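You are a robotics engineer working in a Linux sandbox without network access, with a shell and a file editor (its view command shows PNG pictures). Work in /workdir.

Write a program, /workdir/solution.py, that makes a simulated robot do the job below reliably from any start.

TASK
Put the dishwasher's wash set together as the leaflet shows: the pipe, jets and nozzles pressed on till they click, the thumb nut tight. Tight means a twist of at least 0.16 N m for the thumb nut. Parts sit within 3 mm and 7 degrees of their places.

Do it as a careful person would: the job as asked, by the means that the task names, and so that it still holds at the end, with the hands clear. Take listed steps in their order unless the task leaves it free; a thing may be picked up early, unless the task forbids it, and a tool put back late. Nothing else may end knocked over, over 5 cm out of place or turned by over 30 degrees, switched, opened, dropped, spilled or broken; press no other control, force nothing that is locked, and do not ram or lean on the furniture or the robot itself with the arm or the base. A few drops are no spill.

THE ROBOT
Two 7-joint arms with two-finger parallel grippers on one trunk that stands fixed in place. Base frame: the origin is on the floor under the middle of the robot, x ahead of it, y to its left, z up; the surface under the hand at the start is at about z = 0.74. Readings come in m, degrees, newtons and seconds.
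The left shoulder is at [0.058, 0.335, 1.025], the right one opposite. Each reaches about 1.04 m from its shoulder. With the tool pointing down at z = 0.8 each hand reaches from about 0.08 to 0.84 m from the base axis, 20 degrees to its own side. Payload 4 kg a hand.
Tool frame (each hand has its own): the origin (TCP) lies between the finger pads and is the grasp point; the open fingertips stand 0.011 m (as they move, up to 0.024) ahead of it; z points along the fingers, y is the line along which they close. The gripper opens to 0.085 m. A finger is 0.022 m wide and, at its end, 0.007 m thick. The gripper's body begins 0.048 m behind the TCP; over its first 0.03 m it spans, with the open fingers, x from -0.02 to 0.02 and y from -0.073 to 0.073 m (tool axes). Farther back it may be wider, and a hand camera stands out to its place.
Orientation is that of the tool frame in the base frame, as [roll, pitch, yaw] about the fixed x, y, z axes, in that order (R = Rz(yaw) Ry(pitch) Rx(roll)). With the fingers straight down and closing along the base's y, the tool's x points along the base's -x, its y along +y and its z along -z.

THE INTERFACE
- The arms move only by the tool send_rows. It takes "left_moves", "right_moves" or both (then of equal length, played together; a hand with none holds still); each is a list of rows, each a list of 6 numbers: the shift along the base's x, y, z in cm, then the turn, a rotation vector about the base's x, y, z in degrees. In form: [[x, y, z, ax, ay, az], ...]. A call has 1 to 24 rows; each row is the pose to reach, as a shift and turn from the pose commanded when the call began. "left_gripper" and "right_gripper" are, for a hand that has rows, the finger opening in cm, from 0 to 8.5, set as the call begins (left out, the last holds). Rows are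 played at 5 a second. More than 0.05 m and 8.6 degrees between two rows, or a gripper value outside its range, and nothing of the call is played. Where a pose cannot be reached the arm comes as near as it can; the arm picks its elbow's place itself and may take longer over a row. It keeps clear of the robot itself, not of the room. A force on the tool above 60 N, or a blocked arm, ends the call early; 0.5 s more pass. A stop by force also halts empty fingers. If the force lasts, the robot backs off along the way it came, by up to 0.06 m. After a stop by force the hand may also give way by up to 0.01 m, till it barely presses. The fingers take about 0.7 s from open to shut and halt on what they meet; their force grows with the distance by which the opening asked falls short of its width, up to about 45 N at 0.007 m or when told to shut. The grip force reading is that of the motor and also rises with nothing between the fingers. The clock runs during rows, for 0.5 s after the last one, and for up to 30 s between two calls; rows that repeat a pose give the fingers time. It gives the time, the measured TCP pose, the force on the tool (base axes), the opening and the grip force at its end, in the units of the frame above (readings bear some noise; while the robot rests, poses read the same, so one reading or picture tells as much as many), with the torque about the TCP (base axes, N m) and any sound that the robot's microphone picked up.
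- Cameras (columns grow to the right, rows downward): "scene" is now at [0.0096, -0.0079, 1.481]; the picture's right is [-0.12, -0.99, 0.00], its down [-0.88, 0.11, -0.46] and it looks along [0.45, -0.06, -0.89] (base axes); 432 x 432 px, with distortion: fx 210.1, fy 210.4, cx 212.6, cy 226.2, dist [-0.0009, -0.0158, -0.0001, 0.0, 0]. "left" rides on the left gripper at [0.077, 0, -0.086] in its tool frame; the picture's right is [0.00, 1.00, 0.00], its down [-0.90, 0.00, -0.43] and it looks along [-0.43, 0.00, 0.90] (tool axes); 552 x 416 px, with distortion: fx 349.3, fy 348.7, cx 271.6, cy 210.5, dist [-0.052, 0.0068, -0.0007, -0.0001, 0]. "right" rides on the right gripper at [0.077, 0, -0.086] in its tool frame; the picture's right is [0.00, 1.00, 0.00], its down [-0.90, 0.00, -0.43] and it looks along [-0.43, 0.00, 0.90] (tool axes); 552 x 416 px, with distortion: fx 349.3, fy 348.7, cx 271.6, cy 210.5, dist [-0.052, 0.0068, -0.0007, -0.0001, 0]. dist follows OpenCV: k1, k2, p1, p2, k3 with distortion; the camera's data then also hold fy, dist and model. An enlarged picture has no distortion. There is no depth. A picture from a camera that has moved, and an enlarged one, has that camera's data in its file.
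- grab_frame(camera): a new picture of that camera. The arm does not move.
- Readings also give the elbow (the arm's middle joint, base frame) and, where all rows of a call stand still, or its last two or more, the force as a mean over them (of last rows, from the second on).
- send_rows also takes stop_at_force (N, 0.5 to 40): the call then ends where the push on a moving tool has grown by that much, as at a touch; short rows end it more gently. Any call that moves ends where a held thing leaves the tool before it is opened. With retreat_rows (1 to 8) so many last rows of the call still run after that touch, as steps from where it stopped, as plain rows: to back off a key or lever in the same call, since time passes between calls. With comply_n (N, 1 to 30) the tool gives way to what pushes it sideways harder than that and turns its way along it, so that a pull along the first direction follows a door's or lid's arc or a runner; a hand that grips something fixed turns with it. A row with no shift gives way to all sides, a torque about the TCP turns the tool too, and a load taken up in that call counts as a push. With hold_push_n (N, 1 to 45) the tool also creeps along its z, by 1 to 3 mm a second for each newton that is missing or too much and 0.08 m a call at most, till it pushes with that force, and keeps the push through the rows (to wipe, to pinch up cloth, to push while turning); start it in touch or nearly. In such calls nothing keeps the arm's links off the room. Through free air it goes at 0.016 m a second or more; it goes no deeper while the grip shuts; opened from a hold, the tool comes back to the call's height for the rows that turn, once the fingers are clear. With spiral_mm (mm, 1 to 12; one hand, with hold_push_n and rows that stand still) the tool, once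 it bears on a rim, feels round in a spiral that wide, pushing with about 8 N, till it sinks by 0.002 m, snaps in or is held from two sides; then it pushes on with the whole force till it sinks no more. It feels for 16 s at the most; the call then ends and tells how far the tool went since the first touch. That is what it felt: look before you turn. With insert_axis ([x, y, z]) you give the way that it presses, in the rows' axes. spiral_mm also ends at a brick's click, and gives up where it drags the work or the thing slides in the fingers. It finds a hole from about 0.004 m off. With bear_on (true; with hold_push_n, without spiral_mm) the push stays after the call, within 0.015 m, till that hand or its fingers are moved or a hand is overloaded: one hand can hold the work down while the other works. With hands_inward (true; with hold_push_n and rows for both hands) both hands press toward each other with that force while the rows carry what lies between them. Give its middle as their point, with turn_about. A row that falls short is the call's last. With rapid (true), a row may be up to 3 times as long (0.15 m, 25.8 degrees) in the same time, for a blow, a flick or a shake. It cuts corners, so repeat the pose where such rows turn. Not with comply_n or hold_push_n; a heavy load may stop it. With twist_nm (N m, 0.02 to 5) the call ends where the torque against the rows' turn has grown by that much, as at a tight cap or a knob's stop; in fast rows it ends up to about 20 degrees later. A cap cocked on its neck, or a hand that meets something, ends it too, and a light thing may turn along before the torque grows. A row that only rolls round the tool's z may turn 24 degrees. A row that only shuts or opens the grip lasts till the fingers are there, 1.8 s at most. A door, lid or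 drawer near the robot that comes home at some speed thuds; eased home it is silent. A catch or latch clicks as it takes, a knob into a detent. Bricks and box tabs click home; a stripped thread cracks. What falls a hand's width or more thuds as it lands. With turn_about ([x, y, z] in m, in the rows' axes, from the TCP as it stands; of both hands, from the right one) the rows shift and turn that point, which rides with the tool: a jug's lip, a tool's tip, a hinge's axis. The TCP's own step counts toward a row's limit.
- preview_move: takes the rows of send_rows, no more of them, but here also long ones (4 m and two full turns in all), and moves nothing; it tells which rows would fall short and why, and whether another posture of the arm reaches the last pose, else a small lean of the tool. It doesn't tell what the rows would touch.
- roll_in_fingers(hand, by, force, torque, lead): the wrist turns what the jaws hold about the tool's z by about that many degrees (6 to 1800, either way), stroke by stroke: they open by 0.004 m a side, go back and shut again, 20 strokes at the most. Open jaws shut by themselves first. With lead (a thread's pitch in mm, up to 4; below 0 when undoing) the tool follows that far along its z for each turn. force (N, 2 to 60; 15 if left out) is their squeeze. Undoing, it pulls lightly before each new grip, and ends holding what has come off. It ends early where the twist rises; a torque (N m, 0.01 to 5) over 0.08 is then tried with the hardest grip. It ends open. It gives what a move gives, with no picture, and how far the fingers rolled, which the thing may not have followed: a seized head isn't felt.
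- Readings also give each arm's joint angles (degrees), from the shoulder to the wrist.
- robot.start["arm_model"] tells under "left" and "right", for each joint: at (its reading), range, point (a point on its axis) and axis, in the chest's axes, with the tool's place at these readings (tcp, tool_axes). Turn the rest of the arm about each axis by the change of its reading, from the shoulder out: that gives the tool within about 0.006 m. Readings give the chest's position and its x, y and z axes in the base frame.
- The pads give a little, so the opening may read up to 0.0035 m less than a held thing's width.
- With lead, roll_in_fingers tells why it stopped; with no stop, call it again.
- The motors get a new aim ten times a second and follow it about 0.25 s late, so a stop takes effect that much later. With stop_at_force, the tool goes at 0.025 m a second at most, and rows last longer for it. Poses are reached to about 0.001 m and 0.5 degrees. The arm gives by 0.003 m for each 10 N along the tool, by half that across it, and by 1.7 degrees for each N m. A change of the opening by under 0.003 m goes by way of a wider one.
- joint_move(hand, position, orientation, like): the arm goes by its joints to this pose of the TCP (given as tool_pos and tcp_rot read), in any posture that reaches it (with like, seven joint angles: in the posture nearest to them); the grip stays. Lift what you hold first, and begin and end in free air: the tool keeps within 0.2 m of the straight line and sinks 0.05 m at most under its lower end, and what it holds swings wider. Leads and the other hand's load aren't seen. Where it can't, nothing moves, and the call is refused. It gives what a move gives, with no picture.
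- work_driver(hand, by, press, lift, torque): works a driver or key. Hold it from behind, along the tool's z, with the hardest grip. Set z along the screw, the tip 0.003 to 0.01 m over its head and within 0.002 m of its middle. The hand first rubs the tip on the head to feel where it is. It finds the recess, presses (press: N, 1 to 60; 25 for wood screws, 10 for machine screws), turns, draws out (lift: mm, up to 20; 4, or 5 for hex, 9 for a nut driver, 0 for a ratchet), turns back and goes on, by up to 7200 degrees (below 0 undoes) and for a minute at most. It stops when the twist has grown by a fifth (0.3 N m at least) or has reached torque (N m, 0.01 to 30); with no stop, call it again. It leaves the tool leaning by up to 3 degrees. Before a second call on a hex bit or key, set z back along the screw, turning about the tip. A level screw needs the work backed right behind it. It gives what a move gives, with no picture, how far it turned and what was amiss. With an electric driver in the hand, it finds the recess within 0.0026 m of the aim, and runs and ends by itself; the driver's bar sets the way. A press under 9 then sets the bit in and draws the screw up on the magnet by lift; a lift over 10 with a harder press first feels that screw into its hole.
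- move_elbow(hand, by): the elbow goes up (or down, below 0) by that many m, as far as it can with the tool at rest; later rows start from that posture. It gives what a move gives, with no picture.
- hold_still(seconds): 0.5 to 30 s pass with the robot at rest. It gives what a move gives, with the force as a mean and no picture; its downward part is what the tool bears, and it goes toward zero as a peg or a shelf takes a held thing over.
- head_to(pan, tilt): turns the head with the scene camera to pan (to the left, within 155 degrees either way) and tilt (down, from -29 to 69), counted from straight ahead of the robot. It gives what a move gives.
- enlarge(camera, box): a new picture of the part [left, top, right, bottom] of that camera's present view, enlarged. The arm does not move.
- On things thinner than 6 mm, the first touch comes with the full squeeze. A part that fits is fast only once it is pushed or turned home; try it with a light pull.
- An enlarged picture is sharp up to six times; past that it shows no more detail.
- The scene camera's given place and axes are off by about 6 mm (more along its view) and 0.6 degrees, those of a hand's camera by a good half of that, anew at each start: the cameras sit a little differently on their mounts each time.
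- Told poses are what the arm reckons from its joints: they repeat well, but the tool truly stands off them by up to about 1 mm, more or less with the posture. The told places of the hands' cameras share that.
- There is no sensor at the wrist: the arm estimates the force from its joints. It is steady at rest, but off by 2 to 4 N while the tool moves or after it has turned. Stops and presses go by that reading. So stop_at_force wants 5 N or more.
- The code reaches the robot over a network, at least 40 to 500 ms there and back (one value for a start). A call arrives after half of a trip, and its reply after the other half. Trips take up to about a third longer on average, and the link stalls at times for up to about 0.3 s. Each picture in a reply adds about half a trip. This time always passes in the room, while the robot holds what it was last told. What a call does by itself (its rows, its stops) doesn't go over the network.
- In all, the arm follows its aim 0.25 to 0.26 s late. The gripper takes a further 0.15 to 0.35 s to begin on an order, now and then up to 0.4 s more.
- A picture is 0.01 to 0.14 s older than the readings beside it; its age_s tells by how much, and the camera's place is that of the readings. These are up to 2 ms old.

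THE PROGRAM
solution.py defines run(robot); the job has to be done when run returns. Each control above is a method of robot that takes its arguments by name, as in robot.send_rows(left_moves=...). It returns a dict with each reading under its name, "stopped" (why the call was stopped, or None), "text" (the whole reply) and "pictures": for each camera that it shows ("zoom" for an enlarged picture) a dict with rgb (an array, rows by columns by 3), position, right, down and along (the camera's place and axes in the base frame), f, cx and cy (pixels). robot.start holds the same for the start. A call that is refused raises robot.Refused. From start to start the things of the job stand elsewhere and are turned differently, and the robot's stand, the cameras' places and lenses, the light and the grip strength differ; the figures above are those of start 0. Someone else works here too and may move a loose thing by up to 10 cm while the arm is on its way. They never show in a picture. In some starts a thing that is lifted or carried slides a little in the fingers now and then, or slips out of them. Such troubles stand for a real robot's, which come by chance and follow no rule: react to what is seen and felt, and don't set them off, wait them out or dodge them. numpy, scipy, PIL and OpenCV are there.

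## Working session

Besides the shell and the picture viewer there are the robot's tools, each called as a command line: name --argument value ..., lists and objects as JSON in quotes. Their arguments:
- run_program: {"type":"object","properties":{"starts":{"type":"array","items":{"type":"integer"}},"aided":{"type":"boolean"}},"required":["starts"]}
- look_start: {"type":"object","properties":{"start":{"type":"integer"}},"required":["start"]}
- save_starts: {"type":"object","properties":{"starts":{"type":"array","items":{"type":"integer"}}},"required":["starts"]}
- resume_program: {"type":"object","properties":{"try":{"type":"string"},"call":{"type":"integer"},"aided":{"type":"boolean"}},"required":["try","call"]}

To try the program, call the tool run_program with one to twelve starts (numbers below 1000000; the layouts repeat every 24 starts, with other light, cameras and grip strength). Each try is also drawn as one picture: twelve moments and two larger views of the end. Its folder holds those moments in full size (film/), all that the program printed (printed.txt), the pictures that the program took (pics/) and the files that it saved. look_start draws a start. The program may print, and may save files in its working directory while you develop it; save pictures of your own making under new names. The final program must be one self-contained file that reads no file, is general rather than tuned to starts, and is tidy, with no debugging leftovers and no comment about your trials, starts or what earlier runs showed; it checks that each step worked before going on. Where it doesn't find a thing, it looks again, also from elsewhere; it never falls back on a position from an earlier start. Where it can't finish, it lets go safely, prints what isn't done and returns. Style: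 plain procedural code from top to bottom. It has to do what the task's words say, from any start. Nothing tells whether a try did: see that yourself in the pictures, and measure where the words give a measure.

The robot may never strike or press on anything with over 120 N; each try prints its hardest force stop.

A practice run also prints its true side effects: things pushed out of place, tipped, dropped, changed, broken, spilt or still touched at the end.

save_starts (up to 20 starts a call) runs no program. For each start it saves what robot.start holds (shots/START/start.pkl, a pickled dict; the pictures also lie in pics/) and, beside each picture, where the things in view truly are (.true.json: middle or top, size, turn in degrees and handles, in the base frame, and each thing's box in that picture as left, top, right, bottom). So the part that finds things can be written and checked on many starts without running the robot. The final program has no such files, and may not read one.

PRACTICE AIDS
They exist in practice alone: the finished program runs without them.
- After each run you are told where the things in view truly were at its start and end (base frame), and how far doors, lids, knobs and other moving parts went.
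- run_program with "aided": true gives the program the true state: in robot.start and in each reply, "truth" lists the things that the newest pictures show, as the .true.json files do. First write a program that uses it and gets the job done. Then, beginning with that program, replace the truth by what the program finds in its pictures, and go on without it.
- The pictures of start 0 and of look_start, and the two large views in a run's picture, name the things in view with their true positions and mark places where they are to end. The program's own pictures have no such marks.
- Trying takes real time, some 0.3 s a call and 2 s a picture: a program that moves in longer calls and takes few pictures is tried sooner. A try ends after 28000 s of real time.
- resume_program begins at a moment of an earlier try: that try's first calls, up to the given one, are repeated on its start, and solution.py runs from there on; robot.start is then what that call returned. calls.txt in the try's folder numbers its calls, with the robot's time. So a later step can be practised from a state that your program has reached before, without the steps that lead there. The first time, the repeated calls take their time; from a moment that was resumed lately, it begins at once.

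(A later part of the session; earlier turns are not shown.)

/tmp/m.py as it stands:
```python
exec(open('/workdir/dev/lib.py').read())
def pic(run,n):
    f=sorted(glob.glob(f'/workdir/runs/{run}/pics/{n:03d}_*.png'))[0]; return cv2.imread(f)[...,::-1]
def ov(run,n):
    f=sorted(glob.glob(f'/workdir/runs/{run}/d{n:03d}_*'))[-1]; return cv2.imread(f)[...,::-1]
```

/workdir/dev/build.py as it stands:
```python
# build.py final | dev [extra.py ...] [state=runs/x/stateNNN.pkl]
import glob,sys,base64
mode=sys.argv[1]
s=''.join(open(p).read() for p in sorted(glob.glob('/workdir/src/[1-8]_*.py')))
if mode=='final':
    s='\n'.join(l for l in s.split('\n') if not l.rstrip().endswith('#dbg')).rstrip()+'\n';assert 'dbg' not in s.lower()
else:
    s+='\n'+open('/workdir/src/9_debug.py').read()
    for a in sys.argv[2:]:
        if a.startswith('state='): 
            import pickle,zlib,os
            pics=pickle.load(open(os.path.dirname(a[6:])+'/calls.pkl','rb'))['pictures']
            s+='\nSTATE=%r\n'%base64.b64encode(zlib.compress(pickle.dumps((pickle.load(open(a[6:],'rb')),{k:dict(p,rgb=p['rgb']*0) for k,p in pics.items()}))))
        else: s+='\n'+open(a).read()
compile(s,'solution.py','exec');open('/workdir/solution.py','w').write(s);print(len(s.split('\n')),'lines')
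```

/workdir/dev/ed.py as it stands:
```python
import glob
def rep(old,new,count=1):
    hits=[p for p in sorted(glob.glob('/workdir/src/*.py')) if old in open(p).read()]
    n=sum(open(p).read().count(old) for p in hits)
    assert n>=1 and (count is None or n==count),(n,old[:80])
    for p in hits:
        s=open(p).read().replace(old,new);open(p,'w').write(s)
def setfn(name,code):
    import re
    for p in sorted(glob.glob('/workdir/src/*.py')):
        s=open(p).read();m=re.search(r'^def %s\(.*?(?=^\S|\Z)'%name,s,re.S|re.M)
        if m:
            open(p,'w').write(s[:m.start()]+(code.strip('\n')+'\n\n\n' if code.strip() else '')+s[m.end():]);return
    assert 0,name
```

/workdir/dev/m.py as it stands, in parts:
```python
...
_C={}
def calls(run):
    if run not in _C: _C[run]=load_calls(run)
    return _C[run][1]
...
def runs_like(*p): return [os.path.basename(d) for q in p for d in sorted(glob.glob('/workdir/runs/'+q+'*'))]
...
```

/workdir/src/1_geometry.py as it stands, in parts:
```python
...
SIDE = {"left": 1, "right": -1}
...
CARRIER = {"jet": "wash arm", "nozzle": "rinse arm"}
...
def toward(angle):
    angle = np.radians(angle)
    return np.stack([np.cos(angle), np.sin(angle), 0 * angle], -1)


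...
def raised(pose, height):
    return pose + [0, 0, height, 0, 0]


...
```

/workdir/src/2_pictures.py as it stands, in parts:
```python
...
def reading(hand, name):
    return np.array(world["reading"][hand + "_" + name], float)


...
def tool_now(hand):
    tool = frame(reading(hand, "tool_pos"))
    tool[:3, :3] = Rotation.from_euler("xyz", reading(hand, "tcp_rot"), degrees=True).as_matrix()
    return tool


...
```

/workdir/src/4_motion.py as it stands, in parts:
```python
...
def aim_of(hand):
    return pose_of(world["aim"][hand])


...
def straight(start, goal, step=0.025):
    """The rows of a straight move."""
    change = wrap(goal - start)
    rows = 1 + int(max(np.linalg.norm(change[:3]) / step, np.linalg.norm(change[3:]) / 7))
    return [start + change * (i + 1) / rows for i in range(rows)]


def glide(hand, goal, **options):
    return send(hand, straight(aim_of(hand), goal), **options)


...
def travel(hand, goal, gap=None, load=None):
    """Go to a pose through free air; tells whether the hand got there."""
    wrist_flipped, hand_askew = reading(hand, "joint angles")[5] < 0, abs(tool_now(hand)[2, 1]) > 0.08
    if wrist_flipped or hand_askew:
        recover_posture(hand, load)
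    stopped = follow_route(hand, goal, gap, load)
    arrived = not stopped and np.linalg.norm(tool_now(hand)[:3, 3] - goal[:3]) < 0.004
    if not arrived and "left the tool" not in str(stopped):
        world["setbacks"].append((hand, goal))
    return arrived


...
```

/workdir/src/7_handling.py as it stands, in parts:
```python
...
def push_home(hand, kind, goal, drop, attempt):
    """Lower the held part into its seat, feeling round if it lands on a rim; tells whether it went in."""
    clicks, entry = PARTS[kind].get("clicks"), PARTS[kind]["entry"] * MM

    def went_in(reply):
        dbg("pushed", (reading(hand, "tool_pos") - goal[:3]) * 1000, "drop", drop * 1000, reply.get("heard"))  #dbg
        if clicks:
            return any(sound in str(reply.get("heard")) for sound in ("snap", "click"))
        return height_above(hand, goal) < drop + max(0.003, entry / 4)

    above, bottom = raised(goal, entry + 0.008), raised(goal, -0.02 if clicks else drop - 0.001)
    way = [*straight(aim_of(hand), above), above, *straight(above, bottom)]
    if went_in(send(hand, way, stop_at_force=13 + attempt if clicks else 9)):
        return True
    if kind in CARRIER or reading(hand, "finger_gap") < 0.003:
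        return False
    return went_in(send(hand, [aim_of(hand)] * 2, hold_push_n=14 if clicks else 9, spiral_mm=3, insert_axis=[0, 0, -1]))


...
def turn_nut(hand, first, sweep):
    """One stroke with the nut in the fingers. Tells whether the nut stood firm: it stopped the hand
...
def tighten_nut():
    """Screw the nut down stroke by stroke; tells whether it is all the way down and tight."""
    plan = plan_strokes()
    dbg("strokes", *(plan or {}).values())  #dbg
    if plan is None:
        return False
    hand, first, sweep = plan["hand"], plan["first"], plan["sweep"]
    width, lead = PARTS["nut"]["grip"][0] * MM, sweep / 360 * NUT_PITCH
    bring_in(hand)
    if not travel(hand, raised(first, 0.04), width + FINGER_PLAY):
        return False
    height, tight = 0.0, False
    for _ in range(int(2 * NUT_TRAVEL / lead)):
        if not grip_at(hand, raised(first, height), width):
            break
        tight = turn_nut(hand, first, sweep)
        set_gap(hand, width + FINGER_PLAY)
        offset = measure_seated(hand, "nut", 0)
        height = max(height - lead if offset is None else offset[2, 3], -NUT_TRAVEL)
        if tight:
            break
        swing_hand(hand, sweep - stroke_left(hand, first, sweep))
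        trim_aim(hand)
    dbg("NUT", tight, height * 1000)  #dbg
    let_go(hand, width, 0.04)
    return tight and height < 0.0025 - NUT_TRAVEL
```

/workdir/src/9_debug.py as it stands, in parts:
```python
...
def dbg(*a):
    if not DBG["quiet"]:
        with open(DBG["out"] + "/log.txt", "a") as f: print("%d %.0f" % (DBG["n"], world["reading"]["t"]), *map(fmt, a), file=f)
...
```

```bash
cd /workdir; cat dev/x_noz.py dev/pushes.py dev/events.py dev/x_res.py; cat dev/log.sh; ls runs | tail -20; df -h . | tail -1
```

```text
_push = push_home
def push_home(hand, kind, goal, drop, attempt):
    other = other_hand(hand)
    stud = goal[:3] - [0, 0, 0.022]
    if attempt == 0:
        yaw = 90 * SIDE[other] + 180
        cam = hand_view(other, tool_frame([0, 0, 0, yaw + 180, -40]))["frame"]
        print(travel(other, np.array([*(stud - moved(cam, (0, -0.03, 0.27))), yaw + 180, -40]), WIDE_OPEN))
    for z in (9, 6, 3, 0, -3):
        r = send(hand, straight(aim_of(hand), raised(goal, 0.015)) * (z == 9) + [raised(goal, z * MM)], stop_at_force=13)
        if z in (9, 3, -3):
            dbg_save(take_close_up(other, stud, 0.01)["rgb"], "side")
            dbg_save(take_close_up(hand, stud, 0.015)["rgb"], "own")
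        print(z, fmt((reading(hand, "tool_pos") - goal[:3]) * 1000), fmt(reading(hand, "wrist_force")), r.get("heard"), end="; ")
    r = send(hand, [raised(goal, -0.02)], stop_at_force=13)
    print(r.get("heard"))
    return "snap" in str(r.get("heard"))
def run(robot):
    resume(robot)
    for kind, index in [s for s in STEPS if s not in world["done"]][:1]:
        print(mount(kind, index))
exec(open('/workdir/dev/m.py').read())
rows=[]
for run in runs_like(*sys.argv[1:]):
    if run=='022_start50': continue
    w=pickle.load(open(sorted(glob.glob(f'runs/{run}/state*'))[-1],'rb'));world.update(w);sp=on_plate(None,SPINDLE)[:2,3]*1000
    step='';
    for l in open(f'runs/{run}/log.txt'):
        if '=====' in l: step=l.split('=====')[1]
        if 'nozzle' not in step: continue
        if m:=re.search(r' stud \d+ <(\S+) (\S+) .*> (\S+)',l): sx,q=float(m[1]),float(m[3])
        if m:=re.search(r"force': (1[3-9])\} \[(\S+) (\S+) (\S+) y(\S+) t(\S+)\]",l): f,x,y,z,yaw,tilt=map(float,m.groups())
        if (m:=re.search(r'pushed \((\S+) (\S+) (\S+)\)',l)) and q>.7:
            e=np.array([float(m[1]),float(m[2])]);r=unit(np.array([x,y])-sp);t=np.array([-r[1],r[0]]);c=toward(yaw)[:2]
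            idx=int(step.strip()[-2]);aside=[0,0,0,.8,-.8,1.5,-1.5][int(f)-13]*c
            rows.append((idx>1,'snap' in l,(e+aside)@r,(e+aside)@t,(e+aside)@c,e@[-c[1],c[0]],c@r,sx*(1 if idx%2 else -1),tilt,float(m[3])))
R=np.array(rows,float);np.save('/tmp/pushes.npy',R)
im=np.full((420,1260,3),255,np.uint8)
for k,(a,b,name) in enumerate([(2,3,'radial/tang'),(4,5,'cam/side'),(6,7,'c.r x2 / stud radial')]):
    o=np.array([210+420*k,210]);cv2.putText(im,name,(420*k+5,15),0,.5,(0,0,0))
    for g in range(-2,3):
        cv2.line(im,(o[0]+70*g,0),(o[0]+70*g,420),(200,200,200) if g else (0,0,0));cv2.line(im,(420*k,210+70*g),(420*k+410,210+70*g),(200,200,200) if g else (0,0,0))
    for r in R: cv2.circle(im,(int(o[0]+70*r[a]*(2 if k==2 else 1)),int(o[1]-70*r[b])),5 if r[0] else 3,(0,160,0) if r[1] else (0,0,255),-1 if r[0] else 1)
cv2.imwrite('/tmp/a.png',im)
for o in (0,1): print('outer' if o else 'inner',(R[:,0]==o).sum(),R[R[:,0]==o,1].mean())
import glob,re,sys,collections
for f in [f for a in sys.argv[1:] for f in sorted(glob.glob(f'/workdir/runs/{a}*/log.txt'))]:
    step='';out=[];last=''
    def add(s):
        t=step+':'+s
        if out and out[-1][0]==t: out[-1][1]+=1
        else: out.append([t,1])
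    for l in open(f):
        if '=====' in l: step=re.sub(r"[(),' ]",'',l.split('=====')[1].strip()); step=step[:3]+step[-1]
        n=l.split()[0]
        if 'left the tool' in l: add('SLIP@'+n)
        elif 'DROPPED' in l: add('drop@'+n)
        elif 'SEARCH' in l: add('search')
        elif 'INSPECTED' in l: add('insp%s'%l.split()[-1][1:4])
        elif 'RECOVER' in l or 'REFUSED' in l: add(l.split()[2]+'@'+n)
        elif 'out of reach' in l: add('REACH@'+n)
        elif ' plan ' in l and 'seat' not in l: add(l.split()[4])
        elif 'spiral_mm' in l: add('spiral')
        elif ' pushed ' in l and step[:3] in('jet','noz','pip') and 'snap' not in l and 'click' not in l: add('miss')
        elif "stopped in row" in l and ("{}" in l or "force': 12}" in l): add('BUMP@'+n)
        elif ' gripped ' in l and float(l.split(')')[1].split()[0])<1: add('empty')
        elif ' seated ' in l and float(l.split()[-1])<.68: add('unseen@'+n)
        elif ' stud ' in l and float(l.split()[-1])<.7: add('nostud')
        elif ' NUT ' in l: add(l.split('NUT ')[1].strip().replace(' ','/'))
        if 'heard' in l and (s:=re.search(r'heard: ([a-z]+)',l)[1]) not in('snap',) and 'left the tool' not in l: add(s+'@'+n)
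    print(f.split('/')[3][4:],' '.join(t+('x%d'%c if c>1 else '') for t,c in out))
def run(robot):
    resume(robot)
    world["aim"] = {hand: tool_now(hand) for hand in SIDE}
    world["parked"].clear()
    for kind, index in [s for s in STEPS if s not in world["done"]][:1]:
        shut = [h for h in SIDE if reading(h, "finger_gap") < 0.003]
        dbg_state((kind, index))
        if shut:
            world["things"] = [t for t in world["things"] if t["seated"] or t["kind"] != kind]
            world["parked"].add(other_hand(shut[0]))
            search(kind, index, tool_now(shut[0])[:3, 3])
        ok = mount(kind, index); print(kind, index, ok)
    dbg_state("end")
#!/bin/bash
# log.sh run [from] [to]
awk -v a=${2:-0} -v b=${3:-9999} '$1>=a && $1<=b' /workdir/runs/$1/log.txt | grep -v " route \| seen " | sed -E 's/ T \([^)]*\)//; s/stopped in row ([0-9]+) \((left|right) hand\): (.{30}).*/STOP\1 \3/; s/\{.stop_at_force.: ([0-9]+)\}/f\1/' | cut -c1-170
022_start56
022_start57
022_start58
022_start59
023_start55
024_start52
025_start72
025_start73
025_start74
025_start75
025_start76
025_start77
025_start78
025_start79
025_start80
025_start81
025_start82
025_start83
026_start78
027_start79
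/dev/vda        252G  6.8G   75G   9% /
```

```bash
cd /workdir; cat dev/m.py | head -40; python - <<'E'
exec(open('/workdir/dev/m.py').read())
for d in sorted(glob.glob('runs/02[25]_start*')):
    s=pickle.load(open(d+'/calls.pkl','rb'))
    print(d[5:],s['left_joint angles'],s['right_joint angles'],s['left_tool_pos'],s['right_tool_pos'])
E
dev/log.sh 025_start76 0 30
```

```text
exec(open('/workdir/dev/lib.py').read())
_C={}
def calls(run):
    if run not in _C: _C[run]=load_calls(run)
    return _C[run][1]
def pic(run,n):
    return list(decode(calls(run)[n-1][2])['pictures'].values())[0]['rgb']
def ov(run,n,k=-1):
    f=sorted(glob.glob(f'/workdir/runs/{run}/d{n:03d}_*'))[k]; return cv2.imread(f)[...,::-1]
def fit(im,w=552,h=416):
    s=min(w/im.shape[1],h/im.shape[0]); return cv2.resize(im,None,fx=s,fy=s,interpolation=cv2.INTER_AREA)
for _f in ('/tmp/a.png','/tmp/b.png'):
    if os.path.exists(_f): os.remove(_f)
import re
def at_call(run,n):
    """world as at the last state before call n, with the robot about to replay call n"""
    calls(run);start,C=_C[run]
    st=[f for f in sorted(glob.glob(f'/workdir/runs/{run}/state*.pkl')) if int(f[-7:-4])>0]
    f=([f for f in st if int(f[-7:-4])<n] or st[:1])[-1]
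    world.clear();world.update(pickle.load(open(f,'rb')));rb=Replay(start,C);rb.i=n-1
    world.update(robot=rb,reading=[c[2] for c in C[:n] if 'left_tool_pos' in c[2]][-1]);DBG.update(log=False,n=n-1)
    world.setdefault('setbacks',[])
    if isinstance(world['table'],tuple): world['table']=world['table'][0]
def view_at(run,n):
    at_call(run,n);a=calls(run)[n-1][1];return take_picture(a['camera'],a.get('box'))
def logged(pattern,runs):
    for run in runs:
        for l in open(f'/workdir/runs/{run}/log.txt'):
            if re.search(pattern,l): yield run,int(l.split()[0]),l.strip()
def parse_place(l):
    x,y,z,yaw=map(float,re.search(r'<(\S+) (\S+) (\S+) y(\S+)',l).groups());return frame(np.array([x,y,z])*MM,yaw)
def runs_like(*p): return [os.path.basename(d) for q in p for d in sorted(glob.glob('/workdir/runs/'+q+'*'))]
outdir()
022_start48 [16.4, 22.5, -22.4, 79.8, 8.5, 79.3, 141.2] [-17.8, 14.4, -50.4, 81.5, 10.9, 89.0, 147.7] [0.4506, 0.0915, 1.0478] [0.4169, -0.1955, 1.1206]
022_start49 [-24.8, -0.5, 3.8, 91.3, 0.0, 89.3, -151.5] [50.4, 26.7, 0.2, 79.3, -0.1, 73.9, 129.8] [0.334, 0.4776, 1.1317] [0.3731, 0.049, 1.0045]
022_start50 [-20.9, 21.1, -62.4, 85.2, 18.7, 84.8, 138.6] [-41.9, 31.2, -80.7, 82.5, 30.7, 91.6, 143.5] [0.4244, 0.177, 1.0843] [0.4607, -0.2887, 1.091]
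022_start51 [-6.5, 26.8, -36.9, 79.6, 16.1, 78.9, 149.5] [-36.6, 19.8, -74.5, 89.7, 19.1, 85.0, 141.3] [0.5072, 0.1959, 1.0334] [0.4046, -0.2184, 1.0882]
022_start52 [9.4, 16.8, -24.6, 74.4, 6.9, 90.2, 146.9] [-41.2, 33.1, -76.9, 92.0, 32.6, 81.1, 141.3] [0.4383, 0.1389, 1.1206] [0.4612, -0.2861, 1.0262]
022_start53 [17.3, 21.8, -22.3, 72.0, 8.3, 87.7, 141.6] [42.2, 17.0, 68.9, 93.8, -15.9, 80.3, -151.3] [0.4512, 0.0904, 1.0951] [0.4362, -0.3945, 1.0618]
022_start54 [-16.0, 22.8, -60.7, 82.1, 19.8, 86.5, 136.1] [-15.4, 14.9, -48.9, 81.1, 11.1, 88.9, 147.3] [0.4312, 0.1595, 1.0882] [0.419, -0.1888, 1.119]
022_start55 [3.2, 17.0, -30.3, 84.3, 8.6, 81.0, 146.2] [-14.9, 18.2, -52.6, 83.3, 14.4, 85.5, 142.6] [0.4344, 0.151, 1.0709] [0.4254, -0.1747, 1.0936]
022_start56 [-39.1, 40.4, -77.6, 81.4, 39.4, 88.7, 144.0] [-0.7, 30.7, -36.8, 74.9, 18.1, 80.2, 144.7] [0.5134, 0.3184, 1.0363] [0.5207, -0.1554, 1.0275]
022_start57 [-1.2, 15.9, -33.7, 86.0, 8.9, 80.8, 147.1] [-9.1, 17.8, -45.1, 85.3, 12.6, 82.1, 143.6] [0.429, 0.1646, 1.0714] [0.4286, -0.1672, 1.076]
022_start58 [51.1, 23.7, 2.9, 66.7, -1.1, 89.7, 131.6] [-0.5, 6.2, 32.4, 84.5, -3.4, 90.2, -147.4] [0.374, -0.0379, 1.0986] [0.3772, -0.5013, 1.134]
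022_start59 [0.6, 4.1, 23.9, 88.0, -1.7, 88.2, -156.7] [46.4, 21.8, -0.9, 79.5, 0.3, 78.7, 132.8] [0.3843, 0.4532, 1.1251] [0.3762, 0.0103, 1.0444]
025_start72 [-3.5, 14.4, -35.1, 81.5, 8.2, 86.7, 148.8] [-35.2, 34.4, -79.5, 81.2, 33.7, 91.4, 138.7] [0.4254, 0.1742, 1.1067] [0.4768, -0.2612, 1.0776]
025_start73 [-17.8, 9.2, 22.4, 100.5, -3.7, 71.0, -138.8] [46.6, 20.7, 0.5, 79.7, -0.2, 79.3, 133.8] [0.3524, 0.5474, 1.0276] [0.3768, 0.0028, 1.0516]
025_start74 [13.9, 20.6, -24.6, 73.6, 8.4, 87.6, 142.5] [-20.9, 30.7, -60.0, 78.6, 26.4, 85.3, 142.5] [0.4477, 0.1046, 1.0976] [0.4985, -0.2176, 1.058]
025_start75 [-5.0, 18.0, -21.3, 84.2, 6.6, 79.0, 163.5] [-17.9, 15.1, -51.1, 84.4, 11.7, 86.0, 147.0] [0.4813, 0.2523, 1.0568] [0.4174, -0.1933, 1.1025]
025_start76 [9.1, 13.6, -19.5, 80.8, 4.4, 86.4, 151.6] [117.9, -26.3, 73.5, 91.8, 25.2, 95.6, 136.5] [0.4287, 0.1654, 1.1055] [0.3758, -0.2655, 1.1287]
025_start77 [23.6, 36.0, -14.7, 46.1, 8.7, 98.7, 145.8] [-50.7, 21.5, -89.5, 89.9, 21.5, 89.9, 141.2] [0.5404, 0.0561, 1.1054] [0.3859, -0.2503, 1.1111]
025_start78 [6.9, 18.3, -29.5, 76.8, 8.9, 87.2, 144.4] [-37.3, 33.8, -81.3, 80.5, 33.4, 93.1, 139.7] [0.4406, 0.1326, 1.1012] [0.4717, -0.2704, 1.0889]
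025_start79 [-7.4, 24.2, -32.8, 83.6, 13.2, 76.0, 153.8] [-27.5, 29.6, -62.6, 84.8, 26.4, 81.4, 144.1] [0.4986, 0.2167, 1.026] [0.4853, -0.2445, 1.04]
025_start80 [-24.5, 23.1, -51.3, 83.0, 18.1, 82.4, 153.1] [12.5, 23.9, -28.6, 81.7, 11.5, 77.3, 138.5] [0.4787, 0.2567, 1.0649] [0.4504, -0.0919, 1.0332]
025_start81 [5.8, 19.1, -30.5, 82.9, 9.7, 80.6, 143.6] [-37.1, 19.5, -75.1, 88.0, 18.8, 86.9, 141.8] [0.4404, 0.1326, 1.0635] [0.4043, -0.22, 1.0996]
025_start82 [36.7, 45.8, -2.8, 31.5, 2.1, 102.6, 141.8] [26.6, 14.0, 62.7, 81.4, -12.4, 92.0, -145.2] [0.5419, -0.0411, 1.0777] [0.4218, -0.4639, 1.1321]
025_start83 [25.1, 13.3, 59.7, 87.3, -11.4, 86.0, -145.2] [47.3, 20.7, 1.2, 77.0, -0.5, 82.1, 133.8] [0.4175, 0.4676, 1.1003] [0.3765, 0.0061, 1.0667]
1 0 table <618.5 -37.4 740.0 y-0.0 t0.0> 0.521
2 5    > head_to {'pan': -3.4592038053575638, 'tilt': 54} [375.8 -265.5 1128.7 y-180 t0] F (0.2 0.6 0.2) gap 85.1
5 14 table <618.9 -37.3 740.0 y0.1 t0.0> 0.723
13 14 plate score 0.959
13 14 leaflet score 0.966
13 14 view left 0.99 [415.0 -110.3 1023.1 y-166 t5]
15 27 view left 0.989 [435.4 106.3 1001.1 y-102 t30]
17 30 view left 0.985 [375.1 -102.4 1019.5 y-11 t15]
19 34 view left 0.949 [414.1 9.6 1023.1 y93 t5]
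21 38 calibrated left 4 q 0.996 <419.3 -53.8 790.7 y-89.8 t0.0> (-0.929 3.59 -2.35) (0.181 0.004 0.0367 0.0265 -0.0117 -0.173) [np.float64(0.99), np.float64(0.98), np.flo
22 43 view right 0.987 [415.0 -110.4 1023.1 y167 t5]
24 47 view right 0.989 [438.1 -86.3 1001.1 y104 t30]
26 51 view right 0.975 [374.7 -104.8 1019.5 y-8 t15]
28 55 view right 0.949 [414.1 9.7 1023.1 y-91 t5]
29 58    >  {} [392.4 -66.2 1021.7 y-53 t9] F (1.3 1.1 -0.6) gap 85.1 right hand out of reach, approached as far as the arm can: row 8 (row 8: joint 1 at its end (1 is at
29 58 calibrated right 3 q 0.989 <419.5 -54.4 788.5 y-89.6 t0.0> (-0.142 -1.93 1.21) (-0.375 -0.105 -0.528 -0.0035 0.0899 -0.0066) [np.float64(0.98), np.float64(0.99), np
29 58 head 0.996 (3.1 2.03 -4.25) (-0.322 0.103 -0.002)
29 58 leaflet score 0.984
29 58 ===== ('basket', 0)
29 58 plan left seat 1.2 0.009 [619.6 87.0 806.1 y39 t0] [378.8 55.3 820.1 y-90 t0] 0 
```

```bash
cd /workdir; python - <<'E'
exec(open('/workdir/dev/m.py').read())
for run in runs_like('025'):
    C=calls(run)
    out=[]
    for h in SIDE:
        J=np.array([c[2][h+'_joint angles'] for c in C if 'left_tool_pos' in c[2]])
        out.append('%s j1 %4.0f %4.0f j2 %4.0f j3 %4.0f %4.0f j5 %4.0f %4.0f j6 %3.0f'%(h[0],J[:,0].min(),J[:,0].max(),J[:,1].min(),J[:,2].min(),J[:,2].max(),J[:,4].min(),J[:,4].max(),J[:,5].min()))
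    print(run,*out)
    if run=='025_start76':
        for i,c in enumerate(C[:30]):
            if 'left_tool_pos' in c[2] and 'right_moves' in c[1]: print('   ',i+1,c[2]['right_joint angles'])
    _C.clear()
E
```

```text
025_start72 l j1  -48   62 j2   10 j3  -36   55 j5  -24   33 j6  36 r j1  -90   74 j2   10 j3  -80   28 j5  -31   34 j6  16
025_start73 l j1 -128   26 j2    9 j3  -99   33 j5   -6   57 j6  29 r j1  -16   89 j2   12 j3   -8   91 j5  -55   14 j6  37
025_start74 l j1  -39   88 j2   10 j3  -25   87 j5  -36    8 j6  15 r j1  -71   51 j2   10 j3  -60   18 j5  -16   29 j6  20
025_start75 l j1  -41   72 j2   10 j3  -21   64 j5  -48   20 j6  17 r j1  -57   37 j2   10 j3  -51   55 j5  -32   34 j6  24
025_start76 l j1  -32   94 j2   10 j3  -20   88 j5  -52    8 j6  16 r j1   68  176 j2 -103 j3   61  125 j5   12   92 j6  15
    4 [70.6, -21.2, 106.9, 99.7, 20.9, 75.0, 80.0]
    23 [161.3, -39.7, 97.4, 89.7, 34.9, 86.5, 101.8]
    25 [144.8, -39.8, 104.2, 99.2, 11.9, 58.6, 66.0]
    27 [171.9, -8.4, 123.4, 108.7, 22.7, 59.7, -65.9]
    29 [175.3, -45.0, 88.9, 92.1, 51.1, 96.1, -140.5]
    30 [71.9, -48.5, 74.4, 99.9, 46.6, 95.0, -151.5]
025_start77 l j1  -54   66 j2   10 j3  -70   70 j5  -28   38 j6  20 r j1  -91   52 j2   10 j3  -90   48 j5  -16   68 j6  27
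025_start78 l j1  -41   85 j2   10 j3  -30   88 j5  -47   25 j6  20 r j1  -92   48 j2   10 j3  -81   24 j5  -13   60 j6  24
025_start79 l j1  -47   87 j2   10 j3  -33   81 j5  -40   16 j6  14 r j1  -74   46 j2    9 j3  -62   30 j5  -23   30 j6  18
025_start80 l j1  -65   64 j2    8 j3  -51   72 j5  -68   22 j6  25 r j1  -49   62 j2   10 j3  -29   62 j5  -32   25 j6  22
025_start81 l j1  -40   67 j2   10 j3  -30   60 j5  -41   24 j6  27 r j1  -82   37 j2   10 j3  -75   36 j5  -13   40 j6  16
025_start82 l j1  -24   74 j2   11 j3   -8   77 j5  -39   14 j6  38 r j1 -137   54 j2   11 j3  -80   67 j5  -36   74 j6  21
025_start83 l j1  -61   25 j2   10 j3  -54   60 j5  -11   48 j6  32 r j1  -15   90 j2   13 j3    1   91 j5  -56    4 j6  36
```

```bash
cd /workdir; cp -r src data/src_ctx_c; python - <<'E'
exec(open('dev/ed.py').read())
rep('''    wrist_flipped, hand_askew = reading(hand, "joint angles")[5] < 0, abs(tool_now(hand)[2, 1]) > 0.08
    if wrist_flipped or hand_askew:
''','''    bent_backwards, askew = reading(hand, "joint angles")[[1, 5]].min() < 0, abs(tool_now(hand)[2, 1]) > 0.08
    if bent_backwards or askew:
''')
rep('''    height, tight = 0.0, False
''','''    height, firm_strokes = 0.0, 0
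''')
rep('''        tight = turn_nut(hand, first, sweep)
''','''        firm_strokes = firm_strokes + 1 if turn_nut(hand, first, sweep) else 0
''')
rep('''        if tight:
            break
''','''        if firm_strokes == 2:
            break
''')
rep('dbg("NUT", tight,','dbg("NUT", firm_strokes,')
rep('return tight and height','return firm_strokes == 2 and height')
rep('''    way = [*straight(aim_of(hand), above), above, *straight(above, bottom)]
''','''    way = [*straight(aim_of(hand), above), above, *straight(above, bottom)]
    if kind in CARRIER:
        way = [goal + [*(0.0009 * toward(90 * i))[:2], z, 0, 0] for i, z in enumerate(np.linspace(entry + 0.002, -0.02, 24))]
        glide(hand, raised(goal, entry + 0.003), stop_at_force=9)
''')
rep('stop_at_force=13 + attempt if clicks else 9','stop_at_force=15 + attempt if clicks else 9')
E
sed -i "s/force': (1\[3-9\])/force': (1[3-9]|2[01])/; s/\[int(f)-13\]/[int(f)-(13 if run<'028' else 15)]/" dev/pushes.py
python dev/build.py dev
```

```text
2168 lines
```

run_program --starts '[76,79,96,97,98,99]'

```text
start 76: the program ran to its end; ended at 851 s after 406 calls; force stops 0; side effects: none; picture: runs/028_start76/film.png
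truly, at the start (base frame, m): sump plate middle [0.42, -0.054, 0.844], turned -90.0 degrees; filter basket middle [0.618, 0.087, 0.768], turned 39.0 degrees; filter basket middle [0.608, -0.159, 0.768], turned -106.0 degrees; bearing ring middle [0.388, 0.327, 0.745], turned -59.0 degrees; wash arm middle [0.517, 0.305, 0.752], turned -96.0 degrees; spacer middle [0.299, 0.209, 0.752], turned -80.0 degrees; rinse arm middle [0.774, -0.276, 0.75], turned 158.0 degrees; overflow pipe middle [0.406, -0.476, 0.771], turned 27.0 degrees; wash jet middle [0.313, 0.155, 0.748], turned 8.0 degrees; wash jet middle [0.296, 0.322, 0.748], turned -15.0 degrees; wash jet middle [0.435, 0.265, 0.748], turned -55.0 degrees; wash jet middle [0.422, 0.172, 0.748], turned 117.0 degrees; rinse nozzle middle [0.415, -0.354, 0.748], turned 84.0 degrees; rinse nozzle middle [0.291, -0.501, 0.748], turned 54.0 degrees; rinse nozzle middle [0.335, -0.248, 0.748], turned -31.0 degrees; rinse nozzle middle [0.3, -0.3, 0.748], turned 39.0 degrees
truly, at the end (base frame, m): sump plate middle [0.42, -0.054, 0.844], turned -90.0 degrees; filter basket middle [0.379, 0.056, 0.782], turned 91.0 degrees; filter basket middle [0.38, -0.164, 0.782], turned -89.0 degrees; wash arm middle [0.44, -0.054, 0.88], turned -89.0 degrees; spacer middle [0.439, -0.053, 0.904], turned -123.0 degrees; rinse arm middle [0.44, -0.053, 0.926], turned 180.0 degrees; overflow pipe middle [0.362, -0.054, 0.821], turned 117.0 degrees; wash jet middle [0.44, -0.119, 0.893], turned -7.0 degrees; wash jet middle [0.441, -0.179, 0.893], turned -59.0 degrees; wash jet middle [0.438, 0.071, 0.893], turned -83.0 degrees; wash jet middle [0.439, 0.011, 0.893], turned 121.0 degrees; rinse nozzle middle [0.498, -0.054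, 0.938], turned 112.0 degrees; rinse nozzle middle [0.329, -0.053, 0.939], turned 91.0 degrees; thumb nut middle [0.44, -0.054, 0.943], turned -122.0 degrees
The wash set is assembled.

start 79: the program ran to its end; ended at 1068 s after 508 calls; force stops 0; side effects: none; picture: runs/028_start79/film.png
truly, at the start (base frame, m): sump plate middle [0.441, -0.019, 0.844], turned -90.0 degrees; filter basket middle [0.594, 0.422, 0.768], turned -96.0 degrees; filter basket middle [0.409, -0.407, 0.768], turned 109.0 degrees; bearing ring middle [0.458, 0.489, 0.745], turned -140.0 degrees; wash arm middle [0.62, 0.236, 0.752], turned 9.0 degrees; spacer middle [0.739, 0.06, 0.752], turned 149.0 degrees; rinse arm middle [0.702, -0.319, 0.75], turned -71.0 degrees; overflow pipe middle [0.576, -0.515, 0.771], turned 83.0 degrees; wash jet middle [0.396, 0.289, 0.748], turned 33.0 degrees; wash jet middle [0.689, 0.013, 0.748], turned 89.0 degrees; wash jet middle [0.33, 0.212, 0.748], turned 144.0 degrees; wash jet middle [0.609, 0.062, 0.748], turned -84.0 degrees; rinse nozzle middle [0.49, -0.292, 0.748], turned -17.0 degrees; rinse nozzle middle [0.589, -0.259, 0.748], turned 155.0 degrees; rinse nozzle middle [0.553, -0.376, 0.748], turned 27.0 degrees; rinse nozzle middle [0.666, -0.138, 0.748], turned -79.0 degrees
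truly, at the end (base frame, m): sump plate middle [0.441, -0.019, 0.844], turned -90.0 degrees; filter basket middle [0.402, 0.091, 0.782], turned 89.0 degrees; filter basket middle [0.4, -0.13, 0.782], turned -91.0 degrees; wash arm middle [0.461, -0.019, 0.88], turned -91.0 degrees; spacer middle [0.461, -0.02, 0.904], turned 136.0 degrees; rinse arm middle [0.461, -0.02, 0.926], turned 0.0 degrees; overflow pipe middle [0.383, -0.019, 0.821], turned 128.0 degrees; wash jet middle [0.459, -0.144, 0.893], turned -13.0 degrees; wash jet middle [0.46, -0.084, 0.893], turned 58.0 degrees; wash jet middle [0.463, 0.106, 0.893], turned 143.0 degrees; wash jet middle [0.462, 0.046, 0.893], turned -96.0 degrees; rinse nozzle middle [0.403, -0.019, 0.939], turned 15.0 degrees; rinse nozzle middle [0.573, -0.021, 0.939], turned 165.0 degrees; rinse nozzle middle [0.348, -0.019, 0.939], turned -168.0 degrees; rinse nozzle middle [0.519, -0.02, 0.939], turned -101.0 degrees; thumb nut middle [0.461, -0.019, 0.943], turned 139.0 degrees
The wash set is assembled.

start 96: the program ran to its end; ended at 817 s after 379 calls; force stops 0; side effects: none; picture: runs/028_start96/film.png
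truly, at the start (base frame, m): sump plate middle [0.498, -0.111, 0.844], turned -90.0 degrees; filter basket middle [0.679, -0.126, 0.768], turned -176.0 degrees; filter basket middle [0.487, -0.365, 0.768], turned -169.0 degrees; bearing ring middle [0.679, 0.341, 0.745], turned 35.0 degrees; wash arm middle [0.482, 0.126, 0.752], turned 4.0 degrees; spacer middle [0.624, 0.229, 0.752], turned -45.0 degrees; rinse arm middle [0.327, -0.196, 0.75], turned -83.0 degrees; overflow pipe middle [0.568, -0.559, 0.771], turned -72.0 degrees; wash jet middle [0.576, 0.314, 0.748], turned 61.0 degrees; wash jet middle [0.366, 0.289, 0.748], turned -11.0 degrees; wash jet middle [0.635, 0.053, 0.748], turned 53.0 degrees; wash jet middle [0.417, 0.223, 0.748], turned 112.0 degrees; rinse nozzle middle [0.715, -0.289, 0.748], turned 48.0 degrees; rinse nozzle middle [0.549, -0.462, 0.748], turned 30.0 degrees; rinse nozzle middle [0.406, -0.448, 0.748], turned 10.0 degrees; rinse nozzle middle [0.544, -0.306, 0.748], turned 75.0 degrees
truly, at the end (base frame, m): sump plate middle [0.498, -0.111, 0.844], turned -90.0 degrees; filter basket middle [0.458, -0.002, 0.782], turned -90.0 degrees; filter basket middle [0.458, -0.222, 0.782], turned -90.0 degrees; wash arm middle [0.517, -0.112, 0.88], turned -90.0 degrees; spacer middle [0.518, -0.111, 0.904], turned -75.0 degrees; rinse arm middle [0.517, -0.112, 0.926], turned -179.0 degrees; overflow pipe middle [0.44, -0.111, 0.821], turned 19.0 degrees; wash jet middle [0.518, 0.013, 0.893], turned 17.0 degrees; wash jet middle [0.517, -0.237, 0.893], turned -57.0 degrees; wash jet middle [0.518, -0.047, 0.893], turned -6.0 degrees; wash jet middle [0.517, -0.177, 0.893], turned 80.0 degrees; rinse nozzle middle [0.575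, -0.111, 0.939], turned 62.0 degrees; rinse nozzle middle [0.405, -0.113, 0.939], turned 57.0 degrees; rinse nozzle middle [0.459, -0.112, 0.939], turned 152.0 degrees; thumb nut middle [0.518, -0.111, 0.943], turned 83.0 degrees
The wash set is assembled.

start 97: the program ran to its end; ended at 921 s after 419 calls; force stops 0; side effects: none; picture: runs/028_start97/film.png
truly, at the start (base frame, m): sump plate middle [0.463, 0.462, 0.844], turned 165.0 degrees; filter basket middle [0.424, 0.727, 0.768], turned 148.0 degrees; filter basket middle [0.427, 0.244, 0.768], turned 135.0 degrees; bearing ring middle [0.549, 0.755, 0.745], turned -40.0 degrees; wash arm middle [0.374, 0.644, 0.752], turned 3.0 degrees; rinse arm middle [0.39, 0.157, 0.75], turned -178.0 degrees; overflow pipe middle [0.493, -0.006, 0.771], turned -8.0 degrees; wash jet middle [0.469, 0.857, 0.748], turned 8.0 degrees; wash jet middle [0.233, 0.425, 0.748], turned -106.0 degrees; wash jet middle [0.239, 0.794, 0.748], turned -143.0 degrees; wash jet middle [0.235, 0.574, 0.748], turned -80.0 degrees; rinse nozzle middle [0.61, 0.291, 0.748], turned -52.0 degrees; rinse nozzle middle [0.602, 0.24, 0.748], turned 122.0 degrees; rinse nozzle middle [0.354, 0.282, 0.748], turned 141.0 degrees; rinse nozzle middle [0.46, -0.096, 0.748], turned -15.0 degrees; thumb nut middle [0.302, 0.021, 0.748], turned 62.0 degrees
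truly, at the end (base frame, m): sump plate middle [0.463, 0.462, 0.844], turned 165.0 degrees; filter basket middle [0.367, 0.528, 0.782], turned 165.0 degrees; filter basket middle [0.579, 0.472, 0.782], turned 165.0 degrees; wash arm middle [0.459, 0.443, 0.88], turned -15.0 degrees; spacer middle [0.459, 0.442, 0.904], turned 92.0 degrees; rinse arm middle [0.458, 0.442, 0.926], turned -106.0 degrees; overflow pipe middle [0.478, 0.518, 0.821], turned 66.0 degrees; wash jet middle [0.579, 0.41, 0.893], turned -37.0 degrees; wash jet middle [0.521, 0.425, 0.893], turned -106.0 degrees; wash jet middle [0.338, 0.475, 0.893], turned 172.0 degrees; wash jet middle [0.396, 0.46, 0.893], turned -111.0 degrees; rinse nozzle middle [0.443, 0.386, 0.939], turned -80.0 degrees; rinse nozzle middle [0.488, 0.55, 0.939], turned 137.0 degrees; rinse nozzle middle [0.474, 0.498, 0.939], turned 139.0 degrees; rinse nozzle middle [0.428, 0.334, 0.939], turned 58.0 degrees; thumb nut middle [0.458, 0.442, 0.943], turned 136.0 degrees
The wash set is assembled.

start 98: the program ran to its end; ended at 924 s after 410 calls; force stops 0; side effects: none; picture: runs/028_start98/film.png
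truly, at the start (base frame, m): sump plate middle [0.46, -0.003, 0.844], turned -87.0 degrees; filter basket middle [0.63, 0.434, 0.768], turned 162.0 degrees; filter basket middle [0.653, -0.13, 0.768], turned 136.0 degrees; bearing ring middle [0.413, 0.381, 0.745], turned -108.0 degrees; wash arm middle [0.489, 0.293, 0.752], turned -175.0 degrees; spacer middle [0.689, 0.244, 0.752], turned 84.0 degrees; rinse arm middle [0.525, -0.269, 0.75], turned -1.0 degrees; overflow pipe middle [0.425, -0.498, 0.771], turned -38.0 degrees; wash jet middle [0.608, 0.092, 0.748], turned 81.0 degrees; wash jet middle [0.511, 0.231, 0.748], turned -97.0 degrees; wash jet middle [0.341, 0.211, 0.748], turned 0.0 degrees; rinse nozzle middle [0.549, -0.432, 0.748], turned -37.0 degrees; rinse nozzle middle [0.363, -0.316, 0.748], turned 65.0 degrees; rinse nozzle middle [0.599, -0.361, 0.748], turned 159.0 degrees; rinse nozzle middle [0.384, -0.429, 0.748], turned -97.0 degrees; thumb nut middle [0.697, -0.297, 0.748], turned 97.0 degrees
truly, at the end (base frame, m): sump plate middle [0.46, -0.003, 0.844], turned -87.0 degrees; filter basket middle [0.425, -0.115, 0.782], turned 93.0 degrees; filter basket middle [0.415, 0.104, 0.782], turned -87.0 degrees; wash arm middle [0.48, -0.002, 0.88], turned 93.0 degrees; spacer middle [0.48, -0.002, 0.904], turned 55.0 degrees; rinse arm middle [0.48, -0.002, 0.926], turned 3.0 degrees; overflow pipe middle [0.402, -0.006, 0.821], turned 55.0 degrees; wash jet middle [0.477, 0.063, 0.893], turned 24.0 degrees; wash jet middle [0.486, -0.127, 0.893], turned 60.0 degrees; wash jet middle [0.483, -0.067, 0.893], turned -126.0 degrees; wash jet middle [0.474, 0.122, 0.893], turned 4.0 degrees; rinse nozzle middle [0.538, 0.001, 0.939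], turned -153.0 degrees; thumb nut middle [0.48, -0.002, 0.943], turned 129.0 degrees
The wash set is assembled.

start 99: the program ran to its end; ended at 967 s after 475 calls; force stops 0; side effects: none; picture: runs/028_start99/film.png
truly, at the start (base frame, m): sump plate middle [0.698, 0.031, 0.844], turned -88.0 degrees; filter basket middle [0.499, 0.074, 0.768], turned -87.0 degrees; filter basket middle [0.54, -0.317, 0.768], turned -159.0 degrees; bearing ring middle [0.676, 0.452, 0.745], turned -150.0 degrees; wash arm middle [0.635, 0.322, 0.752], turned 6.0 degrees; spacer middle [0.646, 0.548, 0.752], turned 171.0 degrees; rinse arm middle [0.549, -0.186, 0.75], turned 4.0 degrees; overflow pipe middle [0.858, -0.182, 0.771], turned -130.0 degrees; wash jet middle [0.507, 0.443, 0.748], turned -166.0 degrees; wash jet middle [0.393, 0.148, 0.748], turned -124.0 degrees; wash jet middle [0.603, 0.452, 0.748], turned 110.0 degrees; wash jet middle [0.623, 0.231, 0.748], turned 148.0 degrees; rinse nozzle middle [0.484, -0.079, 0.748], turned -17.0 degrees; rinse nozzle middle [0.627, -0.356, 0.748], turned 139.0 degrees; rinse nozzle middle [0.499, -0.389, 0.748], turned 52.0 degrees; thumb nut middle [0.38, -0.054, 0.748], turned 96.0 degrees
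truly, at the end (base frame, m): sump plate middle [0.698, 0.031, 0.844], turned -88.0 degrees; filter basket middle [0.655, 0.14, 0.782], turned -88.0 degrees; filter basket middle [0.662, -0.081, 0.782], turned -87.0 degrees; wash arm middle [0.718, 0.031, 0.88], turned -88.0 degrees; rinse arm middle [0.718, 0.031, 0.926], turned 2.0 degrees; overflow pipe middle [0.64, 0.028, 0.821], turned -113.0 degrees; wash jet middle [0.724, -0.093, 0.893], turned -134.0 degrees; wash jet middle [0.721, -0.033, 0.893], turned -124.0 degrees; wash jet middle [0.713, 0.156, 0.893], turned 157.0 degrees; wash jet middle [0.716, 0.096, 0.893], turned -176.0 degrees; rinse nozzle middle [0.66, 0.029, 0.939], turned 1.0 degrees; rinse nozzle middle [0.606, 0.027, 0.939], turned -40.0 degrees; rinse nozzle middle [0.776, 0.033, 0.939], turned 96.0 degrees; rinse nozzle middle [0.83, 0.035, 0.939], turned 116.0 degrees; thumb nut middle [0.718, 0.031, 0.943], turned -172.0 degrees
The wash set is assembled.
```

```bash
cd /workdir; python dev/events.py 028; python dev/pushes.py 028; python dev/pushes.py 025
```

```text
start76 :RECOVER@3 bas0:empty bas0:search rin0:spiral noz2:miss noz2:unseen@256 noz3:miss tign:2/-7
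start79 noz1:missx4 noz1:unseen@253 noz2:miss noz2:nostud noz2:miss noz2:insp.99 noz2:miss noz2:nostud noz2:missx3 noz3:relay noz3:miss noz3:nostudx2 tign:2/-7
start96 bas1:empty bas1:search rin0:unseen@93 rin0:search tign:2/-7
start97 noz1:miss noz3:missx3 noz3:nostud noz3:miss noz3:nostud tign:2/-7
start98 bas0:empty bas0:search noz0:miss noz3:miss noz3:nostud noz3:miss noz3:nostud tign:2/-6.78
start99 was0:spiral jet0:nostudx2 spa0:search noz3:miss tign:2/-6.83
inner 18 0.6666666666666666
outer 27 0.4074074074074074
inner 29 0.8275862068965517
outer 49 0.4897959183673469
```

```bash
cd /workdir; grep -n "=====" runs/028_start79/log.txt | tail -8; dev/log.sh 028_start79 205 330 | cut -c1-150
```

```text
189:187 395 ===== ('nozzle', 0)
203:202 424 ===== ('nozzle', 1)
251:253 513 ===== ('nozzle', 2)
340:351 718 ===== ('nozzle', 3)
372:388 793 ===== ('nut', 0)
385:401 817 ===== tighten
447:489 1034 ===== straighten
469:508 1068 ===== end
205 429 measured nozzle <665.8 -138.7 740.7 y0.0 t0.0> 1
206 433    >  f12 [665.5 -139.1 768.1 y-30 t-0] F (0.3 -0.4 0.9) gap 26
207 434 gripped (-0.179 0.144 0.474) 13.9 (-0.2 -0.3 0)
210 440 held nozzle (-0.591 -0.0548 -0.51) -1.07 1
211 440 stud 96 <0.3 0.6 0.0 y-0.0 t0.0> 0.99
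212 442    >  f9 [519.2 -20.3 968.0 y-16 t-2] F (-0.5 -0.1 1.4) gap 13.9
213 447    >  f15 [520.4 -19.3 957.1 y-16 t-2] F (0.3 -0.3 3) gap 13.9 STOP19 the force on the tool changed 
213 447 pushed (0.73 0.805 -1.6) drop 0 None
216 450 held nozzle (0.871 0.0288 1.01) -0.568 0.985
217 450 stud 96 <-1.1 12.4 0.0 y-0.0 t0.0> 0.958
218 452    >  f9 [517.0 -7.5 968.0 y-16 t-2] F (1.1 -0.3 1.2) gap 13.9
219 457    >  f16 [520.9 -6.2 956.8 y-16 t-1] F (-0.8 -1.3 3.1) gap 13.6 STOP21 the force on the tool changed 
219 457 pushed (3.15 1.34 -0.884) drop 0 None
222 460 held nozzle (2.66 -0.281 -2.24) -0.878 0.582
223 460 stud 96 <-0.1 9.2 0.0 y0.0 t0.0> 0.938
224 463    >  f9 [512.9 1.5 968.9 y-16 t-3] F (-0.2 1.2 0.2) gap 13.6
225 468    >  f17 [514.2 2.4 960.2 y-16 t-2] F (1.3 -0.1 2.8) gap 13.6 STOP21 the force on the tool changed 
225 468 pushed (0.765 0.159 0.242) drop 0 None
228 470 held nozzle (-0.605 0.221 0.227) -0.655 0.523
230 478    >  f8 [664.2 -135.8 769.7 y-30 t-2] F (0.9 0.7 0.3) gap 13.6
232 480 plan right seat 0.11 0.014 [665.7 -137.4 767.7 y-15 t0] [514.6 1.2 957.7 y6 t0] 0 
235 482 measured nozzle <656.7 -134.0 740.7 y0.0 t0.0> 1
236 486    >  f12 [656.8 -133.8 767.1 y-15 t0] F (0.2 1.2 0.2) gap 25.7
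237 488 gripped (0.0697 0.174 -0.226) 13.6 (0.2 0.9 0.3)
240 492 held nozzle (0.825 -0.0632 -0.0943) -0.595 0.985
241 492 stud 96 <0.4 1.6 0.0 y0.0 t0.0> 0.99
242 495    >  f9 [514.0 3.1 967.9 y6 t0] F (-0.9 -0.9 0.2) gap 13.6
243 499    >  f15 [515.2 4.9 959.5 y6 t0] F (0.4 0.3 4.1) gap 13.9 STOP18 the force on the tool changed 
243 499 pushed (1.3 2.04 1.9) drop 0 None
246 502 held nozzle (-2.96 -0.233 -2.28) 4.81 0.926
247 502 stud 96 <-0.2 4.8 0.0 y0.0 t0.0> 0.99
248 504    >  f9 [512.2 6.7 969.9 y6 t4] F (-1.6 0.3 -0.9) gap 13.9
249 510    >  f16 [511.3 7.9 952.7 y6 t5] F (1.3 -0.3 2.6) gap 13.6 heard: snap STOP23 the force on the tool changed 
249 510 pushed (-0.679 0.568 -7.28) drop 0 snap
253 513 seated nozzle <0.1 1.0 -2.9 y0.8 t0.0> 0.635
253 513 ===== ('nozzle', 2)
253 513 plan right seat 0.118 0.014 [588.2 -260.3 767.7 y-30 t0] [361.0 -71.1 957.7 y12 t0] 0 
256 518 measured nozzle <588.3 -259.5 740.7 y0.0 t0.0> 1
257 522    >  f12 [587.9 -260.3 767.1 y-30 t0] F (-0.7 -0.4 0.6) gap 26
258 523 gripped (0.331 -0.122 -0.426) 13.9 (-0.5 -0.2 0.8)
261 531 held nozzle (0.0876 -0.09 0.0732) -0.995 1
262 531 stud 96 <0.9 -1.4 0.0 y-0.0 t0.0> 0.99
263 534    >  f9 [362.7 -72.0 966.4 y12 t-1] F (0.1 -0.8 0.6) gap 13.9
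264 539    >  f15 [366.8 -69.6 951.9 y12 t-0] F (-1.3 -1.4 6.4) gap 13.6 STOP24 the force on the tool changed 
264 539 pushed (3.71 2.06 -5.32) drop 0 None
267 542 held nozzle (-0.385 -0.375 -20.8) 1.25 0.562
268 542 stud 0 <-1.5 -14.0 0.0 y0.0 t0.0> 0
270 545 swing rinse arm 179 <0.7 -0.3 0.1 y-4.0 t0.0> 0.855
272 548 held nozzle (1.81 -0.58 -20.9) 2.91 0.562
273 548 stud 16 <0.9 -11.1 0.0 y-0.0 t0.0> 0.812
274 550    >  f9 [352.8 -64.9 1008.8 y12 t3] F (-0.7 0.2 1) gap 13.6
275 555    >  f17 [353.3 -65.7 979.2 y12 t3] F (-0.6 -0.1 0.3) gap 13.6
275 555 pushed (0.441 -0.557 -19.6) drop 0 None
278 558 held nozzle (-1.06 0.322 -15) 1.14 0.521
280 566    >  f8 [584.0 -256.0 807.8 y-30 t3] F (0.1 -0.3 0.4) gap 13.6
282 569 plan right seat 0.104 0.014 [588.2 -260.3 767.7 y-30 t0] [358.2 -65.3 957.7 y9 t0] 0 
284 571 plan right seat 0.53 0.014 [548.9 -212.6 767.7 y-60 t0] [358.2 -65.3 957.7 y9 t0] 0 
287 574 measured nozzle <545.4 -210.6 740.7 y0.0 t0.0> 0.427
295 595 INSPECTED nozzle <541.7 -211.7 747.8 y170.9 t90.0> 0.992
295 595 plan right seat 0.194 0.014 [552.9 -376.4 767.7 y-90 t0] [358.2 -65.3 957.7 y9 t0] 0 
298 604 measured nozzle <552.9 -376.4 740.7 y0.0 t0.0> 1
299 608    >  f12 [552.9 -376.4 767.1 y-90 t-0] F (0.3 1.1 0.7) gap 26
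300 609 gripped (-0.02 0.0197 -0.326) 13.6 (-0.3 0.4 0.7)
303 619 held nozzle (-0.209 -0.001 -1.05) -0.457 1
304 619 stud 96 <0.6 -0.0 0.0 y-0.0 t0.0> 0.99
305 622    >  f9 [360.1 -65.2 968.5 y9 t-1] F (0.1 0.3 -1.1) gap 13.9
306 627    >  f15 [359.7 -64.5 944.3 y9 t-1] F (-2 -0.3 13.1) gap 13.9
306 627 pushed (0.519 0.467 -14.2) drop 0 None
309 630 held nozzle (0.222 0.0019 0.43) 0.654 0.985
310 630 stud 96 <0.8 4.2 0.0 y0.0 t0.0> 0.448
312 633 swing rinse arm 167 <0.5 -0.4 0.3 y-9.5 t0.0> 0.826
314 636 held nozzle (0.17 -0.0038 0.3) 0.159 1
315 636 stud 96 <0.5 -0.2 0.0 y-0.0 t0.0> 0.979
316 639    >  f9 [352.5 -48.0 967.3 y9 t0] F (0.9 0.4 -0.4) gap 13.9
317 644    >  f17 [353.8 -46.0 954.4 y9 t1] F (-0.3 -0.8 6.3) gap 13.9 STOP22 the force on the tool changed 
317 644 pushed (1.48 1.95 -3.32) drop 0 None
321 658    >  f8 [552.9 -375.5 767.5 y-90 t0] F (-1.6 0 -0.5) gap 13.9
323 660 plan right seat 0.591 0.014 [552.9 -376.4 767.7 y0 t0] [352.2 -48.0 957.7 y180 t0] 0 
326 665 measured nozzle <552.5 -375.1 740.7 y0.0 t0.0> 1
327 669    >  f12 [552.6 -375.3 767.9 y0 t-0] F (-0.2 -0.4 2) gap 25.7
328 671 gripped (0.0422 -0.0998 0.174) 13.6 (0.5 -0.2 2.1)
```

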